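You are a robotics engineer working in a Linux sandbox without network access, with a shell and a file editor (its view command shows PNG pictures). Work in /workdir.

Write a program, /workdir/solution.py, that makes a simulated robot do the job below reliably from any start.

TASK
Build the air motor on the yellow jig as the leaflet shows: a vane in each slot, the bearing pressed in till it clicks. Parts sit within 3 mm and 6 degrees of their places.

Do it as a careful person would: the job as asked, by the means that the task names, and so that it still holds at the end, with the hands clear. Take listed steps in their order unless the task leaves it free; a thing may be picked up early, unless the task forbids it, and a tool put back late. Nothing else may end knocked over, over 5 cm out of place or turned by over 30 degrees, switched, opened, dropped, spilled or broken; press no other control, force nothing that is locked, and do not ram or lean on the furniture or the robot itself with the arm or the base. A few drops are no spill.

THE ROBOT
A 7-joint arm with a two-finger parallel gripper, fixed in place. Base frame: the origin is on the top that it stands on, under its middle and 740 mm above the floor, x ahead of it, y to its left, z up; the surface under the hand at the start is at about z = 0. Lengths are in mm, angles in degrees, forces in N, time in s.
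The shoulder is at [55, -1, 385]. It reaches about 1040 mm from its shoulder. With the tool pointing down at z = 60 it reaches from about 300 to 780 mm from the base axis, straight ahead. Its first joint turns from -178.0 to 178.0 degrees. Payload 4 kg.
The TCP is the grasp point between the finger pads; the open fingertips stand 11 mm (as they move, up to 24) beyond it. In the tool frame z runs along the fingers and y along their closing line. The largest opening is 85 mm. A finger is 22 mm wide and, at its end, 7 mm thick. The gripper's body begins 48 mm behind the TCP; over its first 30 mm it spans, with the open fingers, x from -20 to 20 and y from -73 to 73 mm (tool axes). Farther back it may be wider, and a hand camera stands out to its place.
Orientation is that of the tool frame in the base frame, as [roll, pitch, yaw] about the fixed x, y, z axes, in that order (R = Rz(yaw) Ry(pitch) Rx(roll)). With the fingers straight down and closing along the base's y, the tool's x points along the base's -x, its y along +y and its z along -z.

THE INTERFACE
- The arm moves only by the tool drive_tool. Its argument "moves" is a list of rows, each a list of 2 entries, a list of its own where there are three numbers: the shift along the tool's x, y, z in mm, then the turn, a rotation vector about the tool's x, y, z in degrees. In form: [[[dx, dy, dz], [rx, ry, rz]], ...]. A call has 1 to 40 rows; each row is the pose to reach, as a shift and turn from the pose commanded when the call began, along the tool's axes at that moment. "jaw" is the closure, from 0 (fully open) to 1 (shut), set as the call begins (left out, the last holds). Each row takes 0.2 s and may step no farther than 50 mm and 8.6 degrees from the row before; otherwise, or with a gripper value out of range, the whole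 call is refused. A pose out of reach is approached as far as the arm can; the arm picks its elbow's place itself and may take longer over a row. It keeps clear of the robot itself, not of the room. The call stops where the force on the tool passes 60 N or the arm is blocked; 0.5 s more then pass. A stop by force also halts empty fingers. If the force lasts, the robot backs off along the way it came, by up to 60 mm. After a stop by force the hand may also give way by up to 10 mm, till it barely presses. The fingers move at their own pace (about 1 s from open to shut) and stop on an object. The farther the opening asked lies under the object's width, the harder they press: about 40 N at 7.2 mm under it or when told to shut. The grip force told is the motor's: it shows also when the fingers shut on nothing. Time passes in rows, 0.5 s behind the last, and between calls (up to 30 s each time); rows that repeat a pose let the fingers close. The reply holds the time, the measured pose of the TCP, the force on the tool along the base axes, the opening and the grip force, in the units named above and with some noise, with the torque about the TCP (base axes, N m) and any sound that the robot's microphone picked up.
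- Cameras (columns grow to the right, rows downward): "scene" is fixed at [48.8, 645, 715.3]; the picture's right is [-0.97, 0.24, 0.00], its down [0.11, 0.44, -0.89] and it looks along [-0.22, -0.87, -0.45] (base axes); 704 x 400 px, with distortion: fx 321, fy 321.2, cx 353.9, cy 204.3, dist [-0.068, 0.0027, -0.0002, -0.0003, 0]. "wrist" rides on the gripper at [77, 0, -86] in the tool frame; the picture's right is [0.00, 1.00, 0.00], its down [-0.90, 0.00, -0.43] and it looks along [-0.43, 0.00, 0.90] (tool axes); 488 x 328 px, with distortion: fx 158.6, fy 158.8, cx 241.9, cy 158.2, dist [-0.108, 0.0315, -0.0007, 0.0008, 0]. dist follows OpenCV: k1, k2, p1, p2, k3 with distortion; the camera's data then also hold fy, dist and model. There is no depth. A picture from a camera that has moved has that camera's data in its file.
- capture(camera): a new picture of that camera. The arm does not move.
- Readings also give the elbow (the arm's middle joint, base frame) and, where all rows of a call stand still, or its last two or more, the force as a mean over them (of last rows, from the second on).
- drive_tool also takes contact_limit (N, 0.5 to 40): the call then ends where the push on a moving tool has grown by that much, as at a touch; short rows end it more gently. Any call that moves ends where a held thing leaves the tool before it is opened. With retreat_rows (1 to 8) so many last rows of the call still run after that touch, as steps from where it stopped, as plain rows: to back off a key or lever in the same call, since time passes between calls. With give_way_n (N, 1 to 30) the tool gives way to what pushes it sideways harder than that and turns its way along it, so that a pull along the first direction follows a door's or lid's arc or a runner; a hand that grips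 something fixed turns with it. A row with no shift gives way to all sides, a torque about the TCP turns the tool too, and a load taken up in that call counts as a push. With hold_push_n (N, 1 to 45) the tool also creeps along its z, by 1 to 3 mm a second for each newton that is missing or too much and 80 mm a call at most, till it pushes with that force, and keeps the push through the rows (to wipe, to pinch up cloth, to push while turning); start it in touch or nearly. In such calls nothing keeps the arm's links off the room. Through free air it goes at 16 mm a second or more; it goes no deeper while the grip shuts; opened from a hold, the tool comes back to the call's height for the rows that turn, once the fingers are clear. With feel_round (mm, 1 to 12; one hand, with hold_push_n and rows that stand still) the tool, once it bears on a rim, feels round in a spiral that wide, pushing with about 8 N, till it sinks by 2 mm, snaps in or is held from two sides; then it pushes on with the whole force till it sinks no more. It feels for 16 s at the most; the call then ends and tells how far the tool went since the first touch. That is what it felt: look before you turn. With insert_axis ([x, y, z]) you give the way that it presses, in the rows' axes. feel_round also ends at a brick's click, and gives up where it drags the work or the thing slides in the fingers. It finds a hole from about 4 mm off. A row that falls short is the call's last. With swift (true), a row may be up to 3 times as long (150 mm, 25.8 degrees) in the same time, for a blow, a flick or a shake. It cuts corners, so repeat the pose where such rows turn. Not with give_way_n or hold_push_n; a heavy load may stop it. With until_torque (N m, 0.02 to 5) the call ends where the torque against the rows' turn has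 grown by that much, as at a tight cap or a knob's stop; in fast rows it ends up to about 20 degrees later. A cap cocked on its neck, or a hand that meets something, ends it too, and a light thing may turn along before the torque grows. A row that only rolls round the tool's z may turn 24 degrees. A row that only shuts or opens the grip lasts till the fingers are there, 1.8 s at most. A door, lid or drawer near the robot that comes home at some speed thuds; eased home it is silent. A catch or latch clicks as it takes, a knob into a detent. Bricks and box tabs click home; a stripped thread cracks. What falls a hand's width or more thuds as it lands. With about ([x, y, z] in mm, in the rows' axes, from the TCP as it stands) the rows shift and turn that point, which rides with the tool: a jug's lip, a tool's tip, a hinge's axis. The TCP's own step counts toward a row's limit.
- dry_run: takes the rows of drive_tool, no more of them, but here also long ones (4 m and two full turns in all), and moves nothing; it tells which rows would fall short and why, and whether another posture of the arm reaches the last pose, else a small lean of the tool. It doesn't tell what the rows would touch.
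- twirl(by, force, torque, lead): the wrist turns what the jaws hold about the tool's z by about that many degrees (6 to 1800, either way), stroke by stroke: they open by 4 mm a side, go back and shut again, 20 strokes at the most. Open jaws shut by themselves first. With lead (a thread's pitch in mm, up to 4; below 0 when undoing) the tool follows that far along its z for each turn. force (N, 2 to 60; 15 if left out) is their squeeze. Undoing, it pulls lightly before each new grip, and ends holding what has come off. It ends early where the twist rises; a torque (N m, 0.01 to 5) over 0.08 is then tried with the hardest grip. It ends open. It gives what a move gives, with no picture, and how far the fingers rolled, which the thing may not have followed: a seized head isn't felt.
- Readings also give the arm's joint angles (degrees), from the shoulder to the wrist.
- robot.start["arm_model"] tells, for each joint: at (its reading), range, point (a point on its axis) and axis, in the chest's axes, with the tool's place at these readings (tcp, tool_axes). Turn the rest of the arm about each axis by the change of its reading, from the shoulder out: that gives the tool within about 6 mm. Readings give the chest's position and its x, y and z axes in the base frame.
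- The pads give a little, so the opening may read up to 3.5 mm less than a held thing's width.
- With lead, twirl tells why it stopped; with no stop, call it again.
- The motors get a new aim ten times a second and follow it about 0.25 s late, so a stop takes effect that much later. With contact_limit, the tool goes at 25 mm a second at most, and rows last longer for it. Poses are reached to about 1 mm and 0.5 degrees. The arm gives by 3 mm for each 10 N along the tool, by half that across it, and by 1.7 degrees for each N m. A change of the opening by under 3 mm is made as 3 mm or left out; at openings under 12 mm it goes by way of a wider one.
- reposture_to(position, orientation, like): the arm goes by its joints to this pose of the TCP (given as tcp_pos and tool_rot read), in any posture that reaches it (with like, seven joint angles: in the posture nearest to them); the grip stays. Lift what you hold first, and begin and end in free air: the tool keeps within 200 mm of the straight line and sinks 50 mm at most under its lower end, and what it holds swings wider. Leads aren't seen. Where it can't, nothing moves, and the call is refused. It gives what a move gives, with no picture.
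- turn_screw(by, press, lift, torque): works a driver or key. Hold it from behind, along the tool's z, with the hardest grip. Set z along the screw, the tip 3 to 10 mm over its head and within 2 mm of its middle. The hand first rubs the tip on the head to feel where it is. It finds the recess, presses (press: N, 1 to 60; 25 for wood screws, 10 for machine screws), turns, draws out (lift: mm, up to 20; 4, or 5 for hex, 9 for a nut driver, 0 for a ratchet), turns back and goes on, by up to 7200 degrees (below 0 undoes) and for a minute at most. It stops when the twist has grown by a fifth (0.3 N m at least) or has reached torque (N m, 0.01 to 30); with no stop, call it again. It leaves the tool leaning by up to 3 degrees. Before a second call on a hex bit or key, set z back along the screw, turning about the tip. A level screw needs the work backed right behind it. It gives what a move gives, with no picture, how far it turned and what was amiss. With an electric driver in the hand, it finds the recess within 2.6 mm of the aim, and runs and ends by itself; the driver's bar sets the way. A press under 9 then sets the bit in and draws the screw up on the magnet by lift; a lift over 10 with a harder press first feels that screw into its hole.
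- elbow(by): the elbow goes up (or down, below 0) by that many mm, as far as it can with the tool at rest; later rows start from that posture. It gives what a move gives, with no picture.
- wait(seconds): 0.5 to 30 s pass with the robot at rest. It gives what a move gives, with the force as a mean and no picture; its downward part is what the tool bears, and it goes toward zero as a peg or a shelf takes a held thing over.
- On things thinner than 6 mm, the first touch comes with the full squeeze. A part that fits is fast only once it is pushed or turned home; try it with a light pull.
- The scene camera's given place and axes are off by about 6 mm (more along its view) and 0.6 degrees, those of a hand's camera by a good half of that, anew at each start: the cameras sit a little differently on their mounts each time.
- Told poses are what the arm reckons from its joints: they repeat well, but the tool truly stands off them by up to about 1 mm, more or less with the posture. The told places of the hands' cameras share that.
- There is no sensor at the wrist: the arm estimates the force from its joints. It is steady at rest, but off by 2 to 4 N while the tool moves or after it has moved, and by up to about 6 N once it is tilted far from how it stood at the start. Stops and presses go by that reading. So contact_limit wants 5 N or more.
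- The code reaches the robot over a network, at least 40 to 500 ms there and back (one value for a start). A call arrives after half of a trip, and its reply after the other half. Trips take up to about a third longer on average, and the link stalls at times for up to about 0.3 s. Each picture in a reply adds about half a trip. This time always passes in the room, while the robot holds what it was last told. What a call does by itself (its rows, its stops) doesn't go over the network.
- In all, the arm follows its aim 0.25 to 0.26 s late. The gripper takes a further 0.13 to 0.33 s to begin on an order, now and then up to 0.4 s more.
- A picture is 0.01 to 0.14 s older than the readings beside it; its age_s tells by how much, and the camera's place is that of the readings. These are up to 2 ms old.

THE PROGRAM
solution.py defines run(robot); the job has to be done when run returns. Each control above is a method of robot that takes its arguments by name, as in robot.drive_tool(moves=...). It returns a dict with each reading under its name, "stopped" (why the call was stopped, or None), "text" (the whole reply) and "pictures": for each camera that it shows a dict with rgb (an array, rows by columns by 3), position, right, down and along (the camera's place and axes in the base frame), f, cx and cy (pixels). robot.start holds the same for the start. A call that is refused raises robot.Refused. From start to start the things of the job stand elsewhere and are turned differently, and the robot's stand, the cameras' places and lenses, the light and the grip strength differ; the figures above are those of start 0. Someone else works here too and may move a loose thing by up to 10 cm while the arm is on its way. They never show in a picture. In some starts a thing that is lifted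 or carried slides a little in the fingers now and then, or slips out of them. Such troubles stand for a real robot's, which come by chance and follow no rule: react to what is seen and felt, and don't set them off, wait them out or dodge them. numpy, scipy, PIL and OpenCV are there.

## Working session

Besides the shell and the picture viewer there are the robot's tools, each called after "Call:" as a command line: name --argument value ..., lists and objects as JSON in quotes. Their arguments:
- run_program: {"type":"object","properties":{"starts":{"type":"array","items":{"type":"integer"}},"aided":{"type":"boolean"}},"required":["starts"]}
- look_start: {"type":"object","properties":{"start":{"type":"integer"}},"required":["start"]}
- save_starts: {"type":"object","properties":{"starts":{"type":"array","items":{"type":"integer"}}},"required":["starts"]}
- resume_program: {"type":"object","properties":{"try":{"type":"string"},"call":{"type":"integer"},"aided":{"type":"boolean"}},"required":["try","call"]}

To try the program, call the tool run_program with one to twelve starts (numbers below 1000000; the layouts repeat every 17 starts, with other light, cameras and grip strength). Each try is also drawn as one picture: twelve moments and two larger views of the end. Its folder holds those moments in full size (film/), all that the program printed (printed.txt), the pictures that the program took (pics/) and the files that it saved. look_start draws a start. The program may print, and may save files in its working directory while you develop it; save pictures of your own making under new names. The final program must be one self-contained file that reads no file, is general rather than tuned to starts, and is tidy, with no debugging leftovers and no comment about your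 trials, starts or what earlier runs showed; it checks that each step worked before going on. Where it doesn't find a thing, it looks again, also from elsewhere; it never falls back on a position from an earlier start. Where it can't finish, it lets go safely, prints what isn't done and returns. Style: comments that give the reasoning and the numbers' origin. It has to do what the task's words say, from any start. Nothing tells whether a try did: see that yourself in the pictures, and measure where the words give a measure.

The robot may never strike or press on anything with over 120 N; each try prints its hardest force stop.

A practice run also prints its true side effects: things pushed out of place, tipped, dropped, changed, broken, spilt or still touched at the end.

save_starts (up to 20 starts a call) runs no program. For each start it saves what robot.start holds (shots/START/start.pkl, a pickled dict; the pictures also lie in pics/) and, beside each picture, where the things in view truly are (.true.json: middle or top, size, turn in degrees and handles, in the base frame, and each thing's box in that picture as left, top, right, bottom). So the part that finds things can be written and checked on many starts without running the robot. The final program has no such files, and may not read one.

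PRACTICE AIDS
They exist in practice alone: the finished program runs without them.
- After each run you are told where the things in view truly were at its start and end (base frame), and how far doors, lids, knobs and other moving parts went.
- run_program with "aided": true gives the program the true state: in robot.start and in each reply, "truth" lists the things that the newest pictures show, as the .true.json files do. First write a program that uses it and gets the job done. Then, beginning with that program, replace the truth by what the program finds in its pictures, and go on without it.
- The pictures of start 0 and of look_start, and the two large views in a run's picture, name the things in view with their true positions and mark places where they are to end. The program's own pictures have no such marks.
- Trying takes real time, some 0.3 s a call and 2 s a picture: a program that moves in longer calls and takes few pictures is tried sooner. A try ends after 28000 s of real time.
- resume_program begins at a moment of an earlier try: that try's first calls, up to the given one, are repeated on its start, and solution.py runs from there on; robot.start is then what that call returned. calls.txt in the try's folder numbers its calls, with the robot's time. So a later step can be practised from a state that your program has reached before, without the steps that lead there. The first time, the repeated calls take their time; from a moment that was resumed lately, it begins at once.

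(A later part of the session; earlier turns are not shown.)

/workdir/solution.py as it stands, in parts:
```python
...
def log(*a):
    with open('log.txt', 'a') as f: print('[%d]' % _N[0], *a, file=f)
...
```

```bash
cd /workdir && cat src/70_job.py
```

```text
# ---------------------------------------------------------------- handling

# Where to try a vane, along and across its slot, which leaves it 1 and 0.5 of play each way.
TAPS = sorted(((1.3 * i, 0.8 * j) for i in range(-2, 3) for j in range(-3, 4)),
              key=lambda tap: np.hypot(*tap))[:21]


def crowding(pose, grip, solids):
    """The cost of a hand pose for the little room round it; infinite if there is none."""
    room = gap(pose(hand_points(grip.width, grip.opening)), solids)
    return np.inf if room < 2.0 else 0.7 * max(10.0 - room, 0.0)


def plan(grips, pose, goals, solids):
    """The best grip for bringing a part from its pose to one of the goals, and that goal; or None."""
    options = []
    for grip in grips:
        cost = grip.cost + strain(pose @ grip.pose)
        if np.isfinite(cost):
            options += [(cost + strain(goal @ grip.pose), grip, goal) for goal in goals]
    best, least, at_pick = None, np.inf, {}
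    for cost, grip, goal in sorted(options, key=lambda option: option[0]):
        if cost >= least:       # crowding, which is slow to work out, can only add to it
            break
        if id(grip) not in at_pick:
            at_pick[id(grip)] = crowding(pose @ grip.pose, grip, solids)
        cost += at_pick[id(grip)]
        if cost < least:
            cost += crowding(goal @ grip.pose, grip, solids)
        if cost < least:
            best, least = (grip, goal), cost
    return best


class Fitter:
    """Takes parts from the bench and puts them into the motor."""

    def __init__(self, arm):
        self.arm = arm
        self.bench = Bench(arm)
        self.kind = self.grip = self.held = None    # held: the part's pose in the tool frame
        self.missed = None                          # where a vane was last reached for in vain

    def holding(self):
        return self.held is not None and abs(self.arm.opening - self.grip.width) < min(2.5, self.grip.width / 2)

    def check_hold(self):
        if not self.holding():
            raise Trouble("the %s is not in the fingers" % self.kind.name)

    def hold_as(self, held):
        self.held, self.arm.load = held, self.kind.hull(held)

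    def take(self, kind, pose, grip):
        arm, goal = self.arm, pose @ grip.pose
        self.kind, self.grip = kind, grip
        arm.travel(arm.raised(goal), jaw=closure(grip.opening))
        if kind is VANE and is_lying(pose):
            goal = goal.shifted(-1.5 * UP)      # so low a thing is only caught with the tips on the bench
        left = arm.lower(goal)
        log('take: left %.1f' % left, 'err', arm.pose.p - goal.p, 'F', arm.reply['wrist_force'])  # dev
        if left > 2.5:
            raise Missed("the fingers met something on the way to the " + kind.name)
        arm.jaws(0.0)
        held = arm.pose.inverse() @ pose
        # The fingers have pushed the part to their middle.
        self.hold_as(held.shifted([0.0, -kind.middle(held)[1], 0.0]))
        log('  shut', arm.opening)  # dev
        if not self.holding():
            raise Missed("the fingers didn't shut on the " + kind.name)
        if kind is not VANE:    # too little of a vane shows between the fingers
            self.look_at_hold(first=True)

    def look_at_hold(self, first=False):
        """Measures the part in the fingers, where it may have been pushed or have slid."""
        view = self.arm.look()
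        tool, kind = self.arm.pose, self.kind
        expected = tool @ self.held
        edges = LYING_ROTOR_EDGES if is_lying(expected) else kind.edges
        if first:       # it still stands on the bench
            pose, _ = scan([view], edges, [expected], 3.0, 0.5)
            pose, share = fit_standing([view], edges, pose, spin=3.0)
        else:
            pose, _ = scan([view], edges, [expected], 8.0, 0.5, axes=np.array([UP, 0.1 * tool.R[:, 1]]))
            pose, share = fit_free([view], edges, pose, kind.length, (0.7, 0.7, 2.0), (1.0, 1.0, 2.0))
        log('  hold', 'first' if first else 'hover', 'share %.2f' % share, 'shift', tool.R.T @ (pose.p - expected.p), 'turn', Rotation.from_matrix(tool.R.T @ pose.R @ expected.R.T @ tool.R).as_rotvec(degrees=True), truth(view, kind, expected))  # dev
        view.meta(kind.name, expected)  # dev
        if share > 0.6 and first:
            self.hold_as(tool.inverse() @ pose)

    def carry(self, goal):
        """Brings the held part over a goal, and checks that it came along. It goes slowly and
        low, so that it neither tumbles nor rolls far if it slips out."""
        arm, floor = self.arm, self.bench.carrying_floor
        arm.travel(arm.raised(goal @ self.held.inverse(), floor), floor, step=16.0)
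        self.check_hold()

    def let_go(self):
        arm = self.arm
        if self.holding():
            self.bench.guesses[self.kind] = [arm.pose @ self.held]
        self.held, arm.load = None, np.zeros((0, 3))
        arm.jaws(self.grip.opening)
        arm.move(arm.raised(arm.aim))

    def set_down(self, goal):
        self.carry(goal)
        self.arm.lower(goal.shifted(-2.0 * UP) @ self.held.inverse())
        self.let_go()

    def set_in(self, goal):
        """Lowers the part to its goal. Where it comes to bear on a rim, the hand feels round."""
        arm, kind = self.arm, self.kind
        self.carry(goal)
        self.look_at_hold()
        for attempt, spin in enumerate((0.0, 2.5, -2.5)):
            target = goal @ standing(0, 0, -1.5, spin) @ self.held.inverse()
            arm.move(target.at_height(arm.aim.p[2]))
            left = arm.lower(target) - 1.5
            log('set_in', kind.name, attempt, 'left %.1f' % left, 'err', (arm.pose.p - target.p)[:2], 'F', arm.reply['wrist_force'])  # dev
            for _ in range(2):
                if left > 2.5 and self.holding():
                    arm.feel_round(3.0, 8.0)
                    before, left = left, arm.pose.p[2] - target.p[2] - 1.5
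                    log('  left %.1f' % left, 'err', (arm.pose.p - target.p)[:2])  # dev
                    if before - left < 2.0:
                        break
            self.check_hold()
            if left < 2.5:
                self.let_go()
                self.bench.guesses[kind] = [goal.at_height(kind.home)]
                return
            arm.lift(4.0)
        raise Trouble("the %s doesn't go in" % kind.name)

    def tap_in(self, goal):
        """Tries a vane at a slot and, while it lands on the lip, a little to each side."""
        arm = self.arm
        self.carry(goal)
        view = arm.look(); view.meta('vane', arm.pose @ self.held); log('  hover', truth(view, VANE, arm.pose @ self.held))  # dev
        for along, across in TAPS:
            target = goal @ Pose([along, across, 0.0]) @ self.held.inverse()
            arm.move(target.at_height(arm.aim.p[2]))
            left = arm.lower(target)
            log('tap', (along, across), 'z %.0f' % goal.p[2], 'left %.1f' % left, 'F', goal.R.T @ arm.reply['wrist_force'])  # dev
            self.check_hold()
            if left < 5.0:      # on the lip it would be 9 at least
                return self.let_go()
            arm.lift(3.0)
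        raise Trouble("the vane doesn't go into its slot")

    def resting_poses(self, kind, pose):
        """Where a part can be put down to take it anew: a vane from the rack in another of its
        slots, anything else as it lies or stands now, but turned every way on a free spot."""
        bench = self.bench
        if kind is VANE and pose.R[2, 2] > 0.99:
            return [slot @ standing(0, 0, 0, yaw) for slot in bench.empty_slots() for yaw in (0, 180)]
        middle = kind.middle(pose)
        spot = bench.free_spot(middle) + (middle[2] - kind.hull(pose)[:, 2].min()) * UP
        return [standing(*spot, angle) @ pose.shifted(-middle) for angle in range(0, 360, 30)]

    def route(self, kind, pose, goals):
        """A grip and one of the goals; or, if no grip serves both for taking the part and for
        putting it in, a grip and a place to rest it where one does. None if neither exists."""
        solids = self.bench.solids(without=pose)
        grips = grips_on(kind, pose)
        return (plan(grips, pose, goals, solids)
                or plan(grips, pose, [rest for rest in self.resting_poses(kind, pose)
                                      if plan(grips_on(kind, rest), rest, goals, solids)], solids))

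    def bring(self, kind, pose, route):
        """Takes a part and puts it at the route's end; if that fails, back on the bench."""
        if not route:
            raise Trouble("there is no room to take hold of the " + kind.name)
        grip, goal = route
        log('route', kind.name, 'w', grip.width, grip.opening, 'to', goal.p, [(round(twist_of(p @ grip.pose)), round(heading_and_tilt(p @ grip.pose)[1])) for p in (pose, goal)])  # dev
        try:
            self.take(kind, pose, grip)
            if kind is VANE and abs(goal.R[2, 2]) > 0.99:
                self.tap_in(goal)
            elif apart(goal.p, self.bench.jig.p) < 1.0:
                self.set_in(goal)
            else:
                self.set_down(goal)
        except Trouble:
            if self.holding():
                self.set_down(pose)
            else:
                self.let_go()
            raise

    # ------------------------------------------------------------ the leaflet's steps

    def is_home(self, kind, pose):
        off = self.bench.jig.inverse() @ pose
        return (np.hypot(*off.p[:2]) < 2.0 and off.p[2] < kind.release + 2.5 and off.p[2] > kind.home - 3.0
                and not is_lying(pose) and (kind.period < 360 or abs(wrap(off.yaw)) < 5.0))

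    def fit_part(self, kind):
        """Brings a round part to the jig, until close pictures show it in its place."""
        bench = self.bench
        goals = [bench.jig @ standing(0, 0, kind.release, yaw) for yaw in range(0, 360, kind.period)]
        for _ in range(8):
            pose = bench.locate(kind)
            if self.is_home(kind, pose):
                bench.built[kind] = standing(*bench.jig(kind.home * UP), pose.yaw)
                return
            try:
                self.bring(kind, pose, self.route(kind, pose, goals))
            except Trouble as trouble:
                print("trying again:", trouble)
        raise Trouble("the %s won't go into its place" % kind.name)

    def look_into_motor(self):
        """Gives a vane's place in each empty slot, for the rotor as it is turned now, and the
        place of a vane that has fallen across the motor, or None."""
        bench = self.bench
        rotor = bench.built[ROTOR]
        views = bench.views_of(rotor(ROTOR_FACE * UP))
        poses = [standing(*rotor.p, rotor.yaw + d) for d in range(-30, 30, 4)]
        seen, share = fit_standing(views, ROTOR_EDGES, scan(views, ROTOR_EDGES, poses, 1.5, 0.75)[0])
        bench.built[ROTOR] = standing(*rotor.p, seen.yaw)
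        # The rotor's play in the jig is about as large as the pictures' error, so both count alike.
        face = (rotor.p + seen.p) / 2 + ROTOR_FACE * UP
        slots, litter = [], []
        W, X = [], []  # dev
        for yaw in seen.yaw + np.arange(0.0, 360.0, 60.0):
            # A vane covers this stretch wherever it stands in its slot; the shaft may hide it in one view.
            stretch = face + np.outer(np.linspace(13.0, 16.5, 5), towards(yaw))
            if best_of(warmth_on_motor(views, face, stretch)) < 0.09:
                slots.append(standing(*face + VANE_PLACE * towards(yaw), yaw))
            W.append(round(100 * best_of(warmth_on_motor(views, face, stretch))))  # dev
            for radius, aside in ((14.0, 30.0), (25.0, 0.0), (25.0, 30.0)):
                point = face + radius * towards(yaw + aside) + VANE_THICK * UP
                X.append(min(warmth_on_motor(views, face, point[None])))  # dev
                if all(warmth > 0.25 for warmth in warmth_on_motor(views, face, point[None])):
                    litter.append(point - VANE_THICK * UP)
        log('motor', (bench.jig.inverse() @ seen).p[:2], 'yaw %.1f' % wrap(seen.yaw - bench.jig.yaw, 60), 'share %.2f' % share, W, 'litter %.2f' % max(X), vanes_in(views, bench.jig))  # dev
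        return slots, np.mean(litter, 0) if litter else None

    def drag(self, pose):
        """Draws a fallen vane 35 mm into the open, under the shut fingertips."""
        arm, solids = self.arm, self.bench.solids()
        hull = VANE.hull(pose)
        body = np.linspace(hull[::2], hull[1::2], 7).reshape(-1, 3)
        body[:, 2] = hull[:, 2].min() + VANE_THICK      # so that what it lies on doesn't count

        def room(way):
            return (sum(gap(body + share * way, solids) for share in (0.15, 0.5, 1.0))
                    - 0.1 * abs(apart(pose.p + way, SHOULDER) - 470.0))
        way = max(35.0 * towards(np.array(ALL_ROUND, float)), key=room)
        route = plan(list(presses_on(pose)), pose, [pose.shifted(way)], solids)
        if not route:
            raise Trouble("there is no room to get at the fallen vane")
        start = pose @ route[0].pose
        arm.travel(arm.raised(start), jaw=1.0)
        left = arm.lower(start.shifted(-6.0 * UP)) - 6.0
        log('drag', way, 'lean %.0f' % heading_and_tilt(start)[1], 'left %.1f' % left)  # dev
        arm.wipe(way, 8.0)
        log('  dragged', arm.pose.p - start.p, arm.reply['wrist_force'], arm.reply['stopped'])  # dev
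        arm.move(arm.raised(arm.aim))
        log('  err', arm.pose.p - arm.aim.p)  # dev
        self.bench.guesses[VANE] = [route[1]]

    def bring_vane(self, pose, route):
        """Brings a vane along its route. If there is none, or if this vane has been missed
        at this same place before, a lying one is drawn elsewhere first."""
        bench, middle = self.bench, VANE.middle(pose)
        again = self.missed is not None and np.linalg.norm(middle - self.missed) < 4.0
        bench.guesses[VANE], self.missed = [pose], None
        if is_lying(pose) and (again or not route):
            return self.drag(pose)
        slot = {k for k, place in enumerate(bench.rack_slots()) if np.linalg.norm(place.p - pose.p) < 1.0}
        try:
            self.bring(VANE, pose, route)
        except Missed:
            self.missed = middle
            if not again:       # the rack may just have been moved
                slot = set()
            raise
        finally:
            bench.racked -= slot

    def clear_motor(self, place):
        """Takes a vane that has fallen on the motor down to the bench."""
        pose = self.bench.measure(VANE, lying(place, VANE_LEN / 2, 0.0, 90.0))
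        if pose:
            self.bring_vane(pose, plan(grips_on(VANE, pose), pose, self.resting_poses(VANE, pose),
                                       self.bench.solids()))
        return bool(pose)

    def fit_vane(self, slots):
        """Brings one vane to one of these slots, or a step on the way there."""
        bench = self.bench
        bench.locate("rack")

        def play(slot):     # how far the bore lets a vane stray outward from its place
            return BORE_R + BORE_SHIFT * slot.R[:, 0] @ bench.jig.R[:, 1] - VANE_PLACE - VANE_WIDTH / 2
        slots = sorted(slots, key=play)
        choices = [slot.at_height(VANE.release) for slot in slots]
        if len(bench.racked) < len(slots):
            pose = bench.locate(VANE)       # one has fallen; it goes first, as it may be in the way
        else:
            # The roomy slots get the nearest vanes: only an upright hand can nip them.
            pose = min(bench.racked_vanes(), key=lambda vane: apart(vane.p, SHOULDER))
        if not is_lying(pose) and play(slots[-1]) > 2.5:
            choices.insert(0, slots[-1].at_height(VANE_LOW_RELEASE))
        routes = (self.route(VANE, pose, [slot @ standing(0, 0, 0, yaw) @ end for yaw in (0, 180)
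                                          for end in (Pose(), END_FOR_END)]) for slot in choices)
        self.bring_vane(pose, next(filter(None, routes), None))
        bench.guesses[VANE] = [pose for pose in bench.guesses[VANE] if apart(pose.p, bench.jig.p) > BORE_R]

    def turn_rotor(self, angle):
        """Turns the rotor by its shaft. Open by 16, the fingers pass inside the dowel pin."""
        arm, top = self.arm, self.bench.built[ROTOR](ROTOR_LEN * UP)
        start = hand(top + (tip_reach(2 * SHAFT_R) - 10.0) * UP, bearing_of(top - SHOULDER) + 180.0)
        arm.travel(arm.raised(start), jaw=closure(16.0))
        try:
            if arm.lower(start) > 2.5:
                raise Trouble("the fingers met something on the way to the shaft")
            arm.jaws(0.0)
            log('turn %.0f' % angle, 'w', arm.opening, 'err', arm.pose.p - start.p, 'F', arm.reply['wrist_force'], arm.reply['ft_torque'])  # dev
            end = Pose(start.p, turn("z", angle) @ start.R)
            arm.move(end, until_torque=0.4)
            log('  turned', arm.pose.p - start.p, round(wrap(arm.pose.yaw - end.yaw), 1), 'F', arm.reply['wrist_force'], arm.reply['ft_torque'])  # dev
        finally:
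            arm.jaws(16.0)
            arm.move(arm.raised(arm.aim))

    def fit_vanes(self):
        """Fills the slots till the pictures show a vane in each. If the rotor has been nudged
        round meanwhile, it is turned back; not for a trifle, as turning works the vanes outward."""
        bench = self.bench
        for _ in range(40):
            try:
                slots, litter = self.look_into_motor()
                askew = wrap(bench.built[ROTOR].yaw - bench.jig.yaw, 60.0)
                if litter is not None and self.clear_motor(litter):
                    continue
                if abs(askew) > 4.0:
                    self.turn_rotor(-askew)
                elif slots:
                    self.fit_vane(slots)
                else:
                    return
            except Trouble as trouble:
                print("trying again:", trouble)
        raise Trouble("not all six vanes are in")

    def press_bearing(self):
        """Presses with a fingertip on either side of the shaft, till the bearing clicks."""
        arm, opening = self.arm, 15.0
        top = self.bench.jig((MOTOR_FACE + PLATE_LEN + tip_reach(opening)) * UP)
        for twist in (0.0, 90.0, -45.0):
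            home = hand(top, bearing_of(top - SHOULDER) + 180.0 + twist)
            arm.travel(arm.raised(home), jaw=closure(opening))
            left = arm.lower(home.shifted(-UP))
            log('press: touch %.1f' % (left - 1), 'err', (arm.pose.p - home.p)[:2])  # dev
            clicked = self.push(home)
            arm.move(arm.raised(home))
            if clicked:
                return
        raise Trouble("the bearing doesn't click")

    def push(self, home):
        """The arm gives about 1 mm for 2 N, so aiming lower and lower raises the force slowly."""
        arm = self.arm
        for _ in range(20):
            step = arm.aim.inverse() @ home.at_height(arm.aim.p[2] - 2.0)
            arm.note(arm.robot.drive_tool(moves=[[step.p.tolist(), [0, 0, 0]]] * 3))
            arm.aim = arm.pose if arm.reply["stopped"] else arm.aim.shifted(arm.aim.R @ step.p)
            log('  push', arm.pose.p - home.p, arm.reply['wrist_force'], arm.reply.get('heard', ''))  # dev
            if "snap" in str(arm.reply.get("heard")):
                return True
            if arm.reply["stopped"] or abs(arm.reply["wrist_force"][2]) > 53.0:
                break
        return False


def run(robot):
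    arm = Arm(robot)
    todo = ["rotor", "cylinder", "vanes", "end plate", "bearing", "pressing the bearing in"]
    try:
        fitter = Fitter(arm)
        for step in (lambda: fitter.fit_part(ROTOR), lambda: fitter.fit_part(CYLINDER), fitter.fit_vanes,
                     lambda: fitter.fit_part(PLATE), lambda: fitter.fit_part(BEARING), fitter.press_bearing):
            step()
            todo.pop(0)
        print("The motor is built.")
    except (Trouble, robot.Refused) as trouble:
        print("Stopped: %s. Not done: %s." % (trouble, ", ".join(todo)))
    arm.move(arm.raised(arm.aim, 200.0), jaw=0.0)
```

```bash
cd /workdir && cat dev/mk.sh dev/hook.py dev/dv.py dev/e10.py dev/e13.py dev/sum.py dev/radii.py; ls runs | tail -30
```

```text
#!/bin/bash
# usage: mk.sh [experiment file]  -> solution.py with dev hooks
cd /workdir; cat src/[1-8]*.py dev/hook.py $1 > solution.py; python3 -m py_compile solution.py && echo built


# ---- dev hooks
import pickle as _pk, time as _time, sys as _sys
np.set_printoptions(suppress=True, linewidth=200, precision=1)
_N = [0]; _LOG = []
def log(*a):
    with open('log.txt', 'a') as f: print('[%d]' % _N[0], *a, file=f)
_print = print
def print(*a, **k):
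    if 'file' in k or not str(a[0]).startswith('trying again'): _print(*a, **k)
    if 'file' not in k: log('PRINT', *a)
_NAMES = {'rotor': 'slotted rotor', 'cylinder': 'motor cylinder', 'end plate': 'end plate', 'bearing': 'rotor bearing', 'vane': 'fibre vane'}
def truth(view, kind, pose):
    T = [t for t in view.truth or [] if t['name'] == _NAMES[kind.name]]
    if not T: return ''
    c = pose(kind.length / 2 * UP)
    t = min(T, key=lambda t: np.linalg.norm(c - t['centre']))
    return '| true-est %s yaw %.0f tilt %s' % (t['centre'] - c, wrap(t['yaw'] - pose.yaw, kind.period), t['tilt'])
def _look(self, name=None):
    o = self.robot.capture(camera="wrist")
    picture = o["pictures"]["wrist"]
    _N[0] += 1
    if name is None:
        f = _sys._getframe(1); names = []
        while f is not None and f.f_code.co_name != 'run' and len(names) < 2:
            if not f.f_code.co_name.startswith('<'): names.append(f.f_code.co_name)
            f = f.f_back
        name = '%03d_' % _N[0] + '-'.join(names)
    o['arm'] = {k: v for k, v in self.reply.items() if k != 'pictures'}; o['mount'] = self.mount
    _pk.dump(o, open(f'snap_{name}.pkl', 'wb'))
    v = View(picture, self.pose.p, self.opening, self.mount); v.name = name; v.truth = o.get('truth')
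    def meta(kind, pose):
        o['meta'] = (kind, pose.p, pose.R); _pk.dump(o, open(f'snap_{name}.pkl', 'wb'))
    v.meta = meta
    return v
Arm.look = _look
_note = Arm.note
def _note2(self, reply):
    _note(self, reply)
    if reply.get('heard'): log('  HEARD', reply['heard'], 't', reply['clock'])
Arm.note = _note2
def st(a, tag=''):
    r = a.reply
    log(tag, 'p', a.pose.p, 'err', a.pose.p - a.aim.p, 'F', r.get('mean force', r['wrist_force']), 'w', r['gripper_width'], r['grasp_force'], 't', r['clock'], (r['stopped'] or '')[:60])
def vanes_in(views, J):
    C = J.inverse(); T = {tuple(t['centre']): t for v in views for t in v.truth or [] if t['name'] == 'fibre vane'}
    R = [t['centre'] for v in views for t in v.truth or [] if t['name'] == 'slotted rotor']
    if not R: return ''
    return '| V ' + ' '.join('%d:%.1f' % (bearing_of(C(c)) % 360, apart(c, R[0])) + ('' if abs(c[2] - 61) < 1 else '@%.0f' % c[2]) for c in sorted(T, key=lambda c: bearing_of(C(c)) % 360) if apart(c, J.p) < 40)
import glob,pickle,json,time,sys,os
exec(''.join(open(f).read() for f in sorted(glob.glob('/workdir/src/[1-8]*.py'))))
np.set_printoptions(suppress=True,linewidth=200)
def old(d,n,mount=np.zeros(6)):
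    o=pickle.load(open(f'{d}/snap_{n}.pkl','rb')); return View(o['pictures']['wrist'],o['arm']['tcp_pos'],o['arm']['gripper_width'],mount)
def startview(s):
    o=pickle.load(open(f'shots/{s}/start.pkl','rb')); return View(o['pictures']['wrist'],o['tcp_pos'],o['gripper_width'],np.zeros(6))
def show(ims,cols,name='dev/m.png'):
    L=[np.clip(i,0,255).astype(np.uint8) for i in ims]
    H=max(i.shape[0] for i in L); W=max(i.shape[1] for i in L)
    L=[np.pad(i,((0,H-i.shape[0]),(0,W-i.shape[1]),(0,0))) for i in L]
    while len(L)%cols: L.append(np.zeros_like(L[0]))
    cv2.imwrite(name,np.vstack([np.hstack(L[i:i+cols]) for i in range(0,len(L),cols)])[:,:,::-1])
def crop(v,c,half,sc,marks=(),text='',gamma=1.):
    c=np.int32(np.round(c)); M=np.array([[sc,0,sc*(half-c[0])],[0,sc,sc*(half-c[1])]],float)
    im=cv2.warpAffine(v.rgb,M,(int(2*half*sc),)*2,flags=cv2.INTER_CUBIC); im=(255*(im.clip(0,255)/255)**gamma).astype(np.uint8)
    for uv in marks:
        for q in uv: cv2.circle(im,tuple(np.int32(np.round((q-c+half)*sc*16))),12,(0,255,0),-1,cv2.LINE_AA,4)
    cv2.putText(im,str(text),(4,16),0,.5,(255,255,0),1,cv2.LINE_AA); return im
def marks(v,model,pose):
    out=[]
    for e in model:
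        p,n,s=edge_in_view(v,e,pose); out.append(p[s])
    return out
def ortho(v,pose,half,res):
    g=np.arange(-half,half+1e-6,res); X,Y=np.meshgrid(g,-g)
    uv=v.project(pose(np.stack([X,Y,0*X],-1))).astype(np.float32); return cv2.remap(v.rgb,uv[...,0],uv[...,1],cv2.INTER_CUBIC)
def snapview(f,mount=None):
    o=pickle.load(open(f,'rb')); v=View(o['pictures']['wrist'],o['arm']['tcp_pos'],o['arm']['gripper_width'],o['mount'] if mount is None else mount); v.truth=o.get('truth') or []; v.name=os.path.basename(f)[5:-4]; v.arm=o['arm']; return v
class Data:
    def __init__(s,n):
        s.n=n; s.d=[d for d in glob.glob(f'runs/01[123]_start{n}')][0]
        p,y,s.mount=pickle.load(open(s.d+'/jig.pkl','rb')); s.jig=standing(*p,y)
        s.survey=[snapview(f) for f in sorted(glob.glob(s.d+'/snap_*survey.pkl'))]
        s.T={}; s.vanes={}
        for v in s.survey:
            for t in v.truth:
                if t['name']=='fibre vane': s.vanes[tuple(t['centre'])]=t
                else: s.T[t['name']]=t
    def close(s,k): return [snapview(f) for f in sorted(glob.glob(s.d+f'/snap_{k}[0-9].pkl'))]
    def calib(s): return [snapview(f,s.mount) for f in sorted(glob.glob(s.d+'/snap_*measure_jig.pkl'))]
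NAME=dict(R='slotted rotor',C='motor cylinder',E='end plate',B='rotor bearing',V='vane rack',K='rotor block',L='leaflet')

def log(*a): print(*a)
def truth(*a): return ''
import re
def run_jig(d):
    l=[l for l in open(d+'/log.txt') if '] jig ' in l][0]; m=re.search(r'jig \[([^\]]*)\] (\S+)',l)
    J=standing(*map(float,m[1].split()),float(m[2]))
    for f in sorted(glob.glob(d+'/snap_*survey.pkl'))[:8]:
        for t in pickle.load(open(f,'rb')).get('truth') or []:
            if t['name']=='leaflet': return J if J.inverse()(t['centre'])[1]>0 else standing(*J.p,J.yaw+180)
def groups(d,tag):
    F=sorted(glob.glob(d+'/snap_*.pkl')); G=[]; ends={int(l[1:l.index(']')]) for l in open(d+'/log.txt') if '] '+tag in l}
    cur=[]
    for f in F:
        n=int(f.split('snap_')[1][:3]) if f.split('snap_')[1][:3].isdigit() else -1
        cur=cur+[f] if ('survey' if tag=='survey' else 'views_of-measure') in f else []
        if n in ends and cur: G.append(cur if tag=='survey' else cur[-3:]); cur=[]
    return G
def things(V):
    T={}; vanes=[]
    for v in V:
        for t in v.truth:
            if t['name']=='fibre vane':
                if not any(np.linalg.norm(np.subtract(t['centre'],u['centre']))<2 for u in vanes): vanes.append(t)
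            else: T[t['name']]=t
    return T,vanes
KINDS={k.name:k for k in (ROTOR,CYLINDER,PLATE,BEARING,VANE)}
TN={'rotor': 'slotted rotor', 'cylinder': 'motor cylinder', 'end plate': 'end plate', 'bearing': 'rotor bearing', 'vane': 'fibre vane'}
def odd_cases(pat='runs/027_*'):
    out=[]
    for d in sorted(glob.glob(pat)):
        for l in open(d+'/log.txt'):
            m=re.match(r'\[(\d+)\] CASE ([a-z ]+) \[.*\] (\d+) (\d+)',l)
            if m and int(m[4]):
                V=[snapview(glob.glob(f'{d}/snap_{n:03d}*')[0]) for n in range(int(m[1])-int(m[4])+1,int(m[1])+1)]
                T=[t for v in V for t in v.truth if t['name']==TN[m[2]]]
                if T: out.append((d[9:],KINDS[m[2]],V,T[0]))
    return out
# drops vanes on purpose at random points of the way, to practise picking them up
import random
_carry = Fitter.carry
def _carry2(self, goal):
    a = self.arm
    if not hasattr(self, 'rng'): self.rng = random.Random(int(self.bench.jig.p[0] * 1000)); self.drops = 0
    if self.kind is VANE and self.grip.width < 5 and self.grip.opening == 14.0 and self.drops < 4 and self.rng.random() < 0.7:
        self.drops += 1
        up = a.raised(a.aim); over = a.raised(goal @ self.held.inverse()); R = [up] + rows(up, over, 5.0)
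        s = min(max(self.rng.uniform(-0.1, 1.1), 0), 1); p = R[int(s * (len(R) - 1))]
        a.travel(drawn_in(p).shifted([self.rng.uniform(-4, 4), self.rng.uniform(-4, 4), 0])); log('DROP at %.2f' % s); a.jaws(14); self.held = None
        raise Trouble('dropped on purpose')
    _carry(self, goal)
Fitter.carry = _carry2
import random
def run(robot):
    a = Arm(robot); F = Fitter(a); B = F.bench; rng = random.Random(int(B.jig.p[0] * 1000))
    edges = [B.jig([x, s * 50, 0]) for x in (-50, 55) for s in (-1, 1)] + [B.jig([s * 78, 0, 0]) for s in (-1, 1)]
    R = B.locate('rack'); edges += [R([x, s * 32, 0]) for x in (-80, 0) for s in (-1, 1)]
    edges = [e for e in edges if 380 < apart(e, SHOULDER) < 600]; rng.shuffle(edges); used = []
    for kind in (ROTOR, CYLINDER, PLATE, BEARING):
        try:
            pose = B.locate(kind)
            spot = next((e for e in edges if all(apart(e, u) > 90 for u in used)), None) if rng.random() < 0.5 else None
            edge = spot is not None
            if not edge: spot = B.free_spot(B.jig([rng.uniform(-150, 150), rng.uniform(-200, 100), 0]))
            used.append(spot)
            tilt = 0 if edge and rng.random() < .6 else rng.choice([80, 90, 90, 95])
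            goals = []
            for yaw in range(0, 360, 30):
              for spin in range(0, 360, 90):
                g = standing(0, 0, 0, yaw) @ Pose(R=turn('y', tilt)) @ standing(0, 0, 0, spin); g = g.shifted(spot - kind.middle(g))
                goals.append(g.shifted((((52 if edge else 12) - kind.hull(g)[:, 2].min())) * UP))
            rng.shuffle(goals)
            grip, goal = plan(grips_on(kind, pose), pose, goals[:16], B.solids(without=pose))
            F.take(kind, pose, grip); F.carry(goal); a.lower(goal @ F.held.inverse()); F.let_go(); B.guesses[kind] = [standing(*spot)]
            log('DROPPED', kind.name, edge, tilt)
        except (Trouble, TypeError) as t:
            log('lost', kind.name, t); F.grip and F.let_go()
    V = [look_down_on(a, B.jig([x, y, 0.0]), 280.0) for x, y in SURVEYS[0]]
    for kind in (ROTOR, CYLINDER, PLATE, BEARING):
        T = [t for v in V for t in v.truth or [] if t['name'] == _NAMES[kind.name]]
        if T:
            W = B.views_of(np.array(T[0]['centre']) + [rng.uniform(-5, 5), rng.uniform(-5, 5), 5], 3)
            log('CASE', kind.name, np.round(B.jig.inverse()(T[0]['centre'])), T[0]['tilt'], len(W))
import sys,glob,re
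for d in sorted(glob.glob(f'runs/{sys.argv[1]}_*')):
    o=[]
    for l in open(d+'/log.txt'):
        n=l[1:l.index(']')]
        if 'PRINT' in l: o.append(n+':'+l.split('PRINT')[1].strip().replace('trying again: ','!').replace('the ','')[:34])
        elif 'DROP' in l: o.append('DROP'+l.split('at')[1].strip())
        elif 'left the tool' in l: o.append('SLIP')
        elif 'measure vane' in l:
            m=re.search(r'\[([^\]]*)\] \S+ share (\S+) (tilt \d+ roll \d+)?',l.split('measure vane')[1]); t=re.search(r'true-est \[([^\]]*)\]',l)
            o.append('V(z%.0f %s %s e%s)'%(float(m[1].split()[2]),m[2],(m[3] or '').replace('tilt ','t').replace(' roll ','r'),'%.0f'%sum(float(x)**2 for x in t[1].split())**.5 if t else '?'))
        elif 'route vane' in l: o.append('w'+l.split(' w ')[1].split('.')[0]+'>'+l.split('to [')[1].split(']')[0].split()[2].split('.')[0])
        elif '] tap (' in l and float(re.search(r'left (\S+)',l)[1])>5: o.append('x')
        elif 'survey {' in l: o.append('S')
    s=re.sub(r'(( \S+)\2{2,})',lambda m:m[2]+'*%d'%(len(m[1])//len(m[2])),' '+' '.join(o))
    print(d[5:],s[:int(sys.argv[2]) if len(sys.argv)>2 else 900])
import sys,glob,re
for d in sorted(sum((glob.glob(f'runs/{r}_*') for r in sys.argv[1:]),[])):
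    L=open(d+'/log.txt').read().split('\n'); V={}
    for l in L:
        if '] motor' in l and '| V' in l:
            for a,r in re.findall(r'(\d+):([\d.]+(?:@\d+)?)',l.split('| V')[1]): V[round(int(a)/60)%6]=r
    taps=[l for l in L if '] tap (' in l]
    print(d[5:],'wide',V.get(1),V.get(2),'mid',V.get(0),V.get(3),'narrow',V.get(4),V.get(5),'| taps',len(taps),'missed',sum(float(re.search(r'left (\S+)',l)[1])>5 for l in taps), 'left',[re.search(r'left (\S+)',l)[1] for l in taps if 'z 47' in l])
021_start7
021_start8
021_start9
022_start1
022_start2
022_start4
022_start6
023_start10
023_start11
023_start12
023_start13
023_start14
023_start15
023_start16
023_start8
024_start11
025_start1
025_start3
026_start1
026_start3
026_start4
026_start6
027_start0
027_start10
027_start11
027_start12
027_start16
027_start2
027_start5
027_start7
```

```bash
cd /workdir && cat > dev/final.sh <<'EOF'
#!/bin/bash
# final build: no dev lines, no hook
cd /workdir; cat src/[1-8]*.py | grep -v '# dev$' > solution.py; python3 -m py_compile solution.py && echo built final; grep -n 'log(\|truth\|# dev' solution.py
EOF
chmod +x dev/final.sh; dev/mk.sh
```

```text
built
```

Call:
run_program --starts '[1,3,4,6,15,17,18,19]' --aided true

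```text
start 1: the program ran to its end; ended at 502 s after 253 calls; force stops 0; side effects: none; picture: runs/028_start1/film.png
truly, at the start (base frame, mm): slotted rotor middle [381.0, -291.0, 38.0], turned -26.0 degrees; motor cylinder middle [483.0, 52.0, 19.0], turned -14.0 degrees; fibre vane middle [565.0, -343.0, 25.0], turned 73.0 degrees; fibre vane middle [599.0, -354.0, 25.0], turned 73.0 degrees; fibre vane middle [634.0, -364.0, 25.0], turned 73.0 degrees; fibre vane middle [668.0, -374.0, 25.0], turned 73.0 degrees; fibre vane middle [703.0, -384.0, 25.0], turned 73.0 degrees; fibre vane middle [737.0, -395.0, 25.0], turned 73.0 degrees; end plate middle [542.0, -484.0, 8.0], turned 125.0 degrees; rotor bearing middle [483.0, -285.0, 4.0], turned -175.0 degrees; leaflet middle [755.0, 3.0, 133.0], turned -45.0 degrees; rotor block middle [354.0, 0.0, 15.0], turned -45.0 degrees
truly, at the end (base frame, mm): slotted rotor middle [453.0, -184.0, 58.0], turned 78.0 degrees; motor cylinder middle [453.0, -184.0, 61.0], turned -47.0 degrees; end plate middle [453.0, -184.0, 88.0], turned -45.0 degrees; rotor bearing middle [453.0, -184.0, 92.0], turned -166.0 degrees; rotor block middle [354.0, 0.0, 15.0], turned -45.0 degrees; vane rack middle [650.0, -369.0, 10.0], turned -17.0 degrees; leaflet middle [755.0, 3.0, 133.0], turned -45.0 degrees
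The motor is built.

start 3: the program ran to its end; ended at 666 s after 294 calls; force stops 0; side effects: none; picture: runs/028_start3/film.png
truly, at the start (base frame, mm): slotted rotor middle [104.0, -249.0, 38.0], turned 101.0 degrees; motor cylinder middle [16.0, -390.0, 19.0], turned 179.0 degrees; fibre vane middle [216.0, -632.0, 25.0], turned -9.0 degrees; fibre vane middle [210.0, -667.0, 25.0], turned -9.0 degrees; fibre vane middle [205.0, -703.0, 25.0], turned -9.0 degrees; fibre vane middle [199.0, -738.0, 25.0], turned -9.0 degrees; fibre vane middle [193.0, -774.0, 25.0], turned -9.0 degrees; fibre vane middle [187.0, -809.0, 25.0], turned -9.0 degrees; end plate middle [288.0, -408.0, 8.0], turned -165.0 degrees; rotor bearing middle [102.0, -344.0, 4.0], turned 78.0 degrees; rotor block middle [200.0, -250.0, 15.0], turned -90.0 degrees; leaflet middle [484.0, -460.0, 133.0], turned -91.0 degrees; vane rack middle [202.0, -720.0, 10.0], turned -99.0 degrees
truly, at the end (base frame, mm): slotted rotor middle [140.0, -450.0, 58.0], turned 151.0 degrees; motor cylinder middle [140.0, -450.0, 61.0], turned -90.0 degrees; end plate middle [140.0, -450.0, 88.0], turned -89.0 degrees; rotor bearing middle [140.0, -450.0, 92.0], turned 114.0 degrees; rotor block middle [200.0, -250.0, 15.0], turned -90.0 degrees; vane rack middle [202.0, -720.0, 10.0], turned -99.0 degrees; leaflet middle [484.0, -460.0, 133.0], turned -91.0 degrees
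The motor is built.

start 4: the program ran to its end; ended at 193 s after 105 calls; force stops 0; side effects: vane rotor on the floor; picture: runs/028_start4/film.png
truly, at the start (base frame, mm): slotted rotor middle [403.0, -97.0, 38.0], turned 35.0 degrees; motor cylinder middle [353.0, -239.0, 19.0], turned -158.0 degrees; fibre vane middle [497.0, -273.0, 25.0], turned 22.0 degrees; fibre vane middle [510.0, -307.0, 25.0], turned 22.0 degrees; fibre vane middle [524.0, -340.0, 25.0], turned 22.0 degrees; fibre vane middle [537.0, -374.0, 25.0], turned 22.0 degrees; fibre vane middle [550.0, -407.0, 25.0], turned 22.0 degrees; fibre vane middle [564.0, -441.0, 25.0], turned 22.0 degrees; end plate middle [476.0, 65.0, 8.0], turned -46.0 degrees; rotor bearing middle [502.0, -458.0, 4.0], turned -45.0 degrees; leaflet middle [703.0, 102.0, 133.0], turned -44.0 degrees; rotor block middle [389.0, 36.0, 15.0], turned -45.0 degrees
truly, at the end (base frame, mm): motor cylinder middle [353.0, -239.0, 19.0], turned -158.0 degrees; fibre vane middle [497.0, -273.0, 25.0], turned 22.0 degrees; fibre vane middle [510.0, -307.0, 25.0], turned 22.0 degrees; fibre vane middle [524.0, -340.0, 25.0], turned 22.0 degrees; fibre vane middle [537.0, -374.0, 25.0], turned 22.0 degrees; fibre vane middle [550.0, -407.0, 25.0], turned 22.0 degrees; fibre vane middle [564.0, -441.0, 25.0], turned 22.0 degrees; end plate middle [476.0, 65.0, 8.0], turned -46.0 degrees; rotor bearing middle [502.0, -458.0, 4.0], turned -45.0 degrees; vane rack middle [530.0, -357.0, 10.0], turned -68.0 degrees; rotor block middle [389.0, 36.0, 15.0], turned -45.0 degrees
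Stopped: can't find the rotor. Not done: rotor, cylinder, vanes, end plate, bearing, pressing the bearing in.

start 6: the program ran to its end; ended at 492 s after 258 calls; force stops 0; side effects: none; picture: runs/028_start6/film.png
truly, at the start (base frame, mm): slotted rotor middle [538.0, -81.0, 38.0], turned -15.0 degrees; motor cylinder middle [522.0, 16.0, 19.0], turned -157.0 degrees; fibre vane middle [449.0, -213.0, 25.0], turned 59.0 degrees; fibre vane middle [480.0, -232.0, 25.0], turned 59.0 degrees; fibre vane middle [511.0, -250.0, 25.0], turned 59.0 degrees; fibre vane middle [541.0, -269.0, 25.0], turned 59.0 degrees; fibre vane middle [572.0, -288.0, 25.0], turned 59.0 degrees; fibre vane middle [603.0, -306.0, 25.0], turned 59.0 degrees; end plate middle [344.0, -130.0, 8.0], turned 80.0 degrees; rotor bearing middle [561.0, -157.0, 4.0], turned -95.0 degrees; vane rack middle [526.0, -260.0, 10.0], turned -31.0 degrees
truly, at the end (base frame, mm): slotted rotor middle [417.0, -78.0, 58.0], turned 13.0 degrees; motor cylinder middle [417.0, -77.0, 61.0], turned -44.0 degrees; end plate middle [417.0, -78.0, 88.0], turned -45.0 degrees; rotor bearing middle [417.0, -78.0, 92.0], turned -107.0 degrees; rotor block middle [318.0, 106.0, 15.0], turned -45.0 degrees; vane rack middle [525.0, -259.0, 10.0], turned -31.0 degrees; leaflet middle [578.0, 202.0, 133.0], turned -39.0 degrees
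The motor is built.

start 15: the program ran to its end; ended at 567 s after 258 calls; force stops 0; side effects: none; picture: runs/028_start15/film.png
truly, at the start (base frame, mm): slotted rotor middle [303.0, 390.0, 38.0], turned -64.0 degrees; motor cylinder middle [468.0, 94.0, 19.0], turned 133.0 degrees; fibre vane middle [472.0, 189.0, 25.0], turned 115.0 degrees; fibre vane middle [504.0, 205.0, 25.0], turned 115.0 degrees; fibre vane middle [537.0, 220.0, 25.0], turned 115.0 degrees; fibre vane middle [570.0, 235.0, 25.0], turned 115.0 degrees; end plate middle [637.0, 565.0, 8.0], turned -26.0 degrees; rotor bearing middle [270.0, 325.0, 4.0], turned -164.0 degrees; vane rack middle [553.0, 227.0, 10.0], turned 25.0 degrees
truly, at the end (base frame, mm): slotted rotor middle [361.0, 276.0, 58.0], turned -133.0 degrees; motor cylinder middle [361.0, 276.0, 61.0], turned 45.0 degrees; end plate middle [361.0, 276.0, 88.0], turned 44.0 degrees; rotor bearing middle [361.0, 276.0, 92.0], turned 153.0 degrees; vane rack middle [553.0, 227.0, 10.0], turned 25.0 degrees; rotor block middle [177.0, 177.0, 15.0], turned 45.0 degrees; leaflet middle [123.0, 521.0, 133.0], turned 44.0 degrees
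The motor is built.

start 17: the program ran to its end; ended at 7682 s after 3241 calls; force stops 0; side effects: none; picture: runs/028_start17/film.png
truly, at the start (base frame, mm): slotted rotor middle [591.0, -326.0, 38.0], turned -67.0 degrees; motor cylinder middle [387.0, -353.0, 19.0], turned 144.0 degrees; end plate middle [528.0, -187.0, 8.0], turned -117.0 degrees; rotor bearing middle [443.0, -565.0, 4.0], turned -164.0 degrees; rotor block middle [354.0, -71.0, 15.0], turned -45.0 degrees
truly, at the end (base frame, mm): slotted rotor middle [452.0, -255.0, 58.0], turned 18.0 degrees; motor cylinder middle [453.0, -255.0, 61.0], turned -45.0 degrees; fibre vane middle [440.0, -259.0, 61.0], turned 16.0 degrees; fibre vane middle [449.0, -268.0, 61.0], turned -101.0 degrees; fibre vane middle [466.0, -251.0, 61.0], turned 18.0 degrees; fibre vane middle [455.0, -241.0, 61.0], turned -101.0 degrees; fibre vane middle [526.0, -194.0, 14.0], turned -17.0 degrees; end plate middle [528.0, -187.0, 8.0], turned -117.0 degrees; rotor bearing middle [443.0, -565.0, 4.0], turned -164.0 degrees; rotor block middle [354.0, -71.0, 15.0], turned -45.0 degrees; leaflet middle [705.0, -115.0, 133.0], turned -41.0 degrees
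Stopped: not all six vanes are in. Not done: vanes, end plate, bearing, pressing the bearing in.

start 18: the program ran to its end; ended at 507 s after 243 calls; force stops 0; side effects: none; picture: runs/028_start18/film.png
truly, at the start (base frame, mm): slotted rotor middle [381.0, -291.0, 38.0], turned -26.0 degrees; motor cylinder middle [483.0, 52.0, 19.0], turned -14.0 degrees; fibre vane middle [565.0, -343.0, 25.0], turned 73.0 degrees; fibre vane middle [600.0, -353.0, 25.0], turned 73.0 degrees; fibre vane middle [634.0, -364.0, 25.0], turned 73.0 degrees; fibre vane middle [669.0, -374.0, 25.0], turned 73.0 degrees; fibre vane middle [703.0, -384.0, 25.0], turned 73.0 degrees; fibre vane middle [738.0, -394.0, 25.0], turned 73.0 degrees; end plate middle [542.0, -484.0, 8.0], turned 125.0 degrees; rotor bearing middle [483.0, -285.0, 4.0], turned -175.0 degrees; vane rack middle [651.0, -369.0, 10.0], turned -17.0 degrees; rotor block middle [354.0, 0.0, 15.0], turned -45.0 degrees; leaflet middle [755.0, 4.0, 133.0], turned -45.0 degrees
truly, at the end (base frame, mm): slotted rotor middle [453.0, -184.0, 58.0], turned 75.0 degrees; motor cylinder middle [453.0, -184.0, 61.0], turned -45.0 degrees; end plate middle [453.0, -184.0, 88.0], turned -45.0 degrees; rotor bearing middle [453.0, -184.0, 92.0], turned -149.0 degrees; rotor block middle [354.0, 0.0, 15.0], turned -45.0 degrees; vane rack middle [651.0, -369.0, 10.0], turned -17.0 degrees; leaflet middle [755.0, 4.0, 133.0], turned -45.0 degrees
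The motor is built.

start 19: the program ran to its end; ended at 473 s after 208 calls; force stops 0; side effects: none; picture: runs/028_start19/film.png
truly, at the start (base frame, mm): slotted rotor middle [335.0, -153.0, 46.0], turned 58.0 degrees; motor cylinder middle [251.0, -202.0, 19.0], turned 54.0 degrees; fibre vane middle [519.0, -232.0, 25.0], turned 46.0 degrees; fibre vane middle [545.0, -257.0, 25.0], turned 46.0 degrees; fibre vane middle [571.0, -282.0, 25.0], turned 46.0 degrees; fibre vane middle [597.0, -307.0, 25.0], turned 46.0 degrees; fibre vane middle [623.0, -332.0, 25.0], turned 46.0 degrees; fibre vane middle [649.0, -357.0, 25.0], turned 46.0 degrees; end plate middle [366.0, -316.0, 8.0], turned 174.0 degrees; rotor bearing middle [533.0, -64.0, 4.0], turned -140.0 degrees; leaflet middle [538.0, 120.0, 133.0], turned -43.0 degrees; rotor block middle [283.0, 0.0, 15.0], turned -45.0 degrees; vane rack middle [584.0, -295.0, 10.0], turned -44.0 degrees
truly, at the end (base frame, mm): slotted rotor middle [382.0, -183.0, 58.0], turned 134.0 degrees; motor cylinder middle [145.0, -119.0, 19.0], turned -33.0 degrees; fibre vane middle [519.0, -232.0, 25.0], turned 46.0 degrees; fibre vane middle [545.0, -257.0, 25.0], turned 46.0 degrees; fibre vane middle [571.0, -282.0, 25.0], turned 46.0 degrees; fibre vane middle [597.0, -307.0, 25.0], turned 46.0 degrees; fibre vane middle [623.0, -332.0, 25.0], turned 46.0 degrees; fibre vane middle [649.0, -357.0, 25.0], turned 46.0 degrees; end plate middle [366.0, -316.0, 8.0], turned 174.0 degrees; rotor bearing middle [533.0, -64.0, 4.0], turned -140.0 degrees; rotor block middle [283.0, 0.0, 15.0], turned -45.0 degrees
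Stopped: the cylinder won't go into its place. Not done: cylinder, vanes, end plate, bearing, pressing the bearing in.
```

```bash
cd /workdir; python3 dev/sum.py 028 700; python3 dev/radii.py 028; cut -c1-220 runs/028_start4/log.txt | head -30
```

```text
028_start1  S w3>47 x w3>47 w3>47 SLIP 43:!vane is not in fingers w3>47 w10>71 w10>71 72:The motor is built.
028_start15  S w3>47 SLIP 32:!stopped in row 5: held thing left V(z25 0.95  e0) w3>47*4 w10>71 w10>71 79:The motor is built.
028_start17  S w3>47 SLIP 32:!stopped in row 4: held thing left V(z25 1.04  e1) w3>47 SLIP 39:!stopped in row 4: held thing left V(z20 0.51 t90r0 e51) S V(z2 0.98 t90r0 e1) w10>109 x w3>47 SLIP 62:!stopped in row 3: held thing left V(z25 0.95  e2) w3>47 SLIP 69:!stopped in row 4: held thing left V(z25 0.97  e1) w3>47 SLIP 76:!stopped in row 4: held thing left V(z25 1.00  e2) w3>47 SLIP 83:!fingers didn't shut on vane V(z25 1.02  e2) w3>47 x x 91:!vane is not in fingers V(z25 0.32  e37) S V(z2 0.95 t90r0 e1) w38>1 109:!fingers didn't shut on vane V(z2 0.94 t90r0 e1) V(z2 0.98 t90r0 e1) w10>109 w10>6 V(z25 1.08  e1) w3>47 w10>6 V(z25 1.04  e2) w3>47 x*10 w10>6 V(z25 0.92  e2) w3>47 SLIP 162:!stopped in ro
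028_start18  S w3>47*4 w10>71 w10>71 72:The motor is built.
028_start19  S*4LIP 58:!stopped in row 13: held thing lef S 70:!fingers met something on way to c 72:!fingers met something on way to c 74:!fingers met something on way to c 76:!fingers met something on way to c 78:!fingers met something on way to c 80:!fingers met something on way to c 82:!fingers met something on way to c 82:Stopped: cylinder won't go into it
028_start3  S w3>47*3 SLIP 42:!fingers didn't shut on vane w3>47 w10>6 V(z25 1.13  e1) w3>47 w10>71 w10>71 84:The motor is built.
028_start4  S SLIP 19:!stopped in row 12: held thing lef S S 48:Stopped: can't find rotor. Not don
028_start6  S w3>47 w3>47 SLIP 37:!stopped in row 5: held thing left V(z25 0.83  e1) w3>47*3 w10>71 w10>71 79:The motor is built.
028_start1 wide 12.6 13.2 mid 14.1 13.5 narrow 13.6 12.4 | taps 7 missed 1 left ['32.4', '-0.1', '-0.1', '-0.5', '-0.4']
028_start15 wide 12.6 13.3 mid 12.0 12.7 narrow 12.6 12.4 | taps 6 missed 0 left ['0.1', '-0.4', '-0.1', '-0.3']
028_start17 wide 14.6 14.3 mid None None narrow 12.6 13.3 | taps 22 missed 15 left ['33.6', '33.2', '-0.3', '31.8', '32.9', '32.7', '32.5', '32.4', '32.3', '32.1', '32.1', '32.3', '18.2', '0.2', '32.7', '32.3']
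028_start18 wide 13.3 12.6 mid 13.5 12.0 narrow 12.6 13.3 | taps 6 missed 0 left ['-0.1', '-0.2', '-0.3', '-0.5']
028_start19 wide None None mid None None narrow None None | taps 0 missed 0 left []
028_start3 wide 12.5 12.5 mid 13.0 13.0 narrow 13.9 13.0 | taps 7 missed 0 left ['-0.2', '0.2', '0.5', '-0.2']
028_start4 wide None None mid None None narrow None None | taps 0 missed 0 left []
028_start6 wide 13.2 12.4 mid 13.5 14.1 narrow 13.3 14.6 | taps 6 missed 0 left ['-0.4', '0.0', '-0.1', '-0.4']
[7]   elbow [8.4, 45.8, 19.3, 101.2, 8.8, 40.0, -110.8] [ 0.1 -0.   0.2]
[8] jig [ 487.9 -148.7    0. ] 135.1 mount [-0.2  0.8  3.5 -0.1  0.   0.2] share 0.92
[16] survey {'rotor': [0.86, 0.61], 'cylinder': [0.82, 0.48], 'end plate': [0.87, 0.47], 'bearing': [0.55, 0.33], 'vane': [0.47, 0.37], 'rack': [0.77, 0.43], 'block': [0.83, 0.57]}
[18] measure rotor [402.9 -97.4  38. ] 34.6 share 0.79  | true-est [0.1 0.4 0. ] yaw 0 tilt 0 [0.79]
[18] route rotor w 35.4 56 to [ 487.9 -148.7   20. ] [(5, 0), (49, 0)]
[18] take: left -0.1 err [-0.1 -0.6 -0.1] F [0.9, 1.1, 3.0]
[18]   shut 36.0
[19]   hold first share 0.67 shift [-0.4  0.6  0. ] turn [-0.  -0.   0.4] | true-est [ 0.2 -0.  -0. ] yaw 0 tilt 1
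[19]   HEARD thud t 78.7
[19]   short: [-15.6 -29.9  -0.4] stopped in row 12: the held thing left the tool; the commanded pose is now the measured on [-38.7, 38.9, -29.9, 109.6, 29.7, 39.1, 7.7] thud
[19]   HEARD thud, thud t 80.2
[19]   HEARD thud t 81.2
[19] PRINT trying again: stopped in row 12: the held thing left the tool; the commanded pose is now the measured one
[21] measure rotor [413.  -95.6  46. ] 20.7 share 0.08  | true-est [ 150.  -330.4 -768. ] yaw 2 tilt 90 [0.08]
[29] survey {'rotor': [0.56, 0.49], 'cylinder': [0.85, 0.37], 'end plate': [0.87, 0.47], 'bearing': [0.58, 0.3], 'vane': [0.21, 0.21], 'rack': [0.66, 0.44], 'block': [0.84, 0.56]}
[31] measure rotor [ 457.1 -194.7   46. ] 4.5 share 0.08  | true-est [ 105.9 -231.3 -768. ] yaw 18 tilt 90 [0.08]
[33] measure rotor [ 357.3 -246.9   17.7] -98.9 share 0.22 tilt 90 roll 47 | true-est [ 205.7 -179.1 -739.7] yaw 2 tilt 90 [0.22]
[42] survey {'rotor': [0.6, 0.59], 'cylinder': [0.86, 0.44], 'end plate': [0.84, 0.46], 'bearing': [0.6, 0.28], 'vane': [0.32, 0.29], 'rack': [0.67, 0.54], 'block': [0.75, 0.44]}
[44] measure rotor [ 500.  -214.4   17.7] 44.4 share 0.32 tilt 90 roll 89 | true-est [  63.  -211.6 -739.7] yaw -21 tilt 90 [0.32]
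[46] measure rotor [ 346.3 -245.3   17.7] -176.8 share 0.20 tilt 90 roll 46 | true-est [ 216.7 -180.7 -739.7] yaw 20 tilt 90 [0.2]
[48] measure rotor [ 348.9 -244.    17.7] 133.4 share 0.21 tilt 90 roll 69 | true-est [ 214.1 -182.  -739.7] yaw 10 tilt 90 [0.21]
[48] PRINT Stopped: can't find the rotor. Not done: rotor, cylinder, vanes, end plate, bearing, pressing the bearing in.
```

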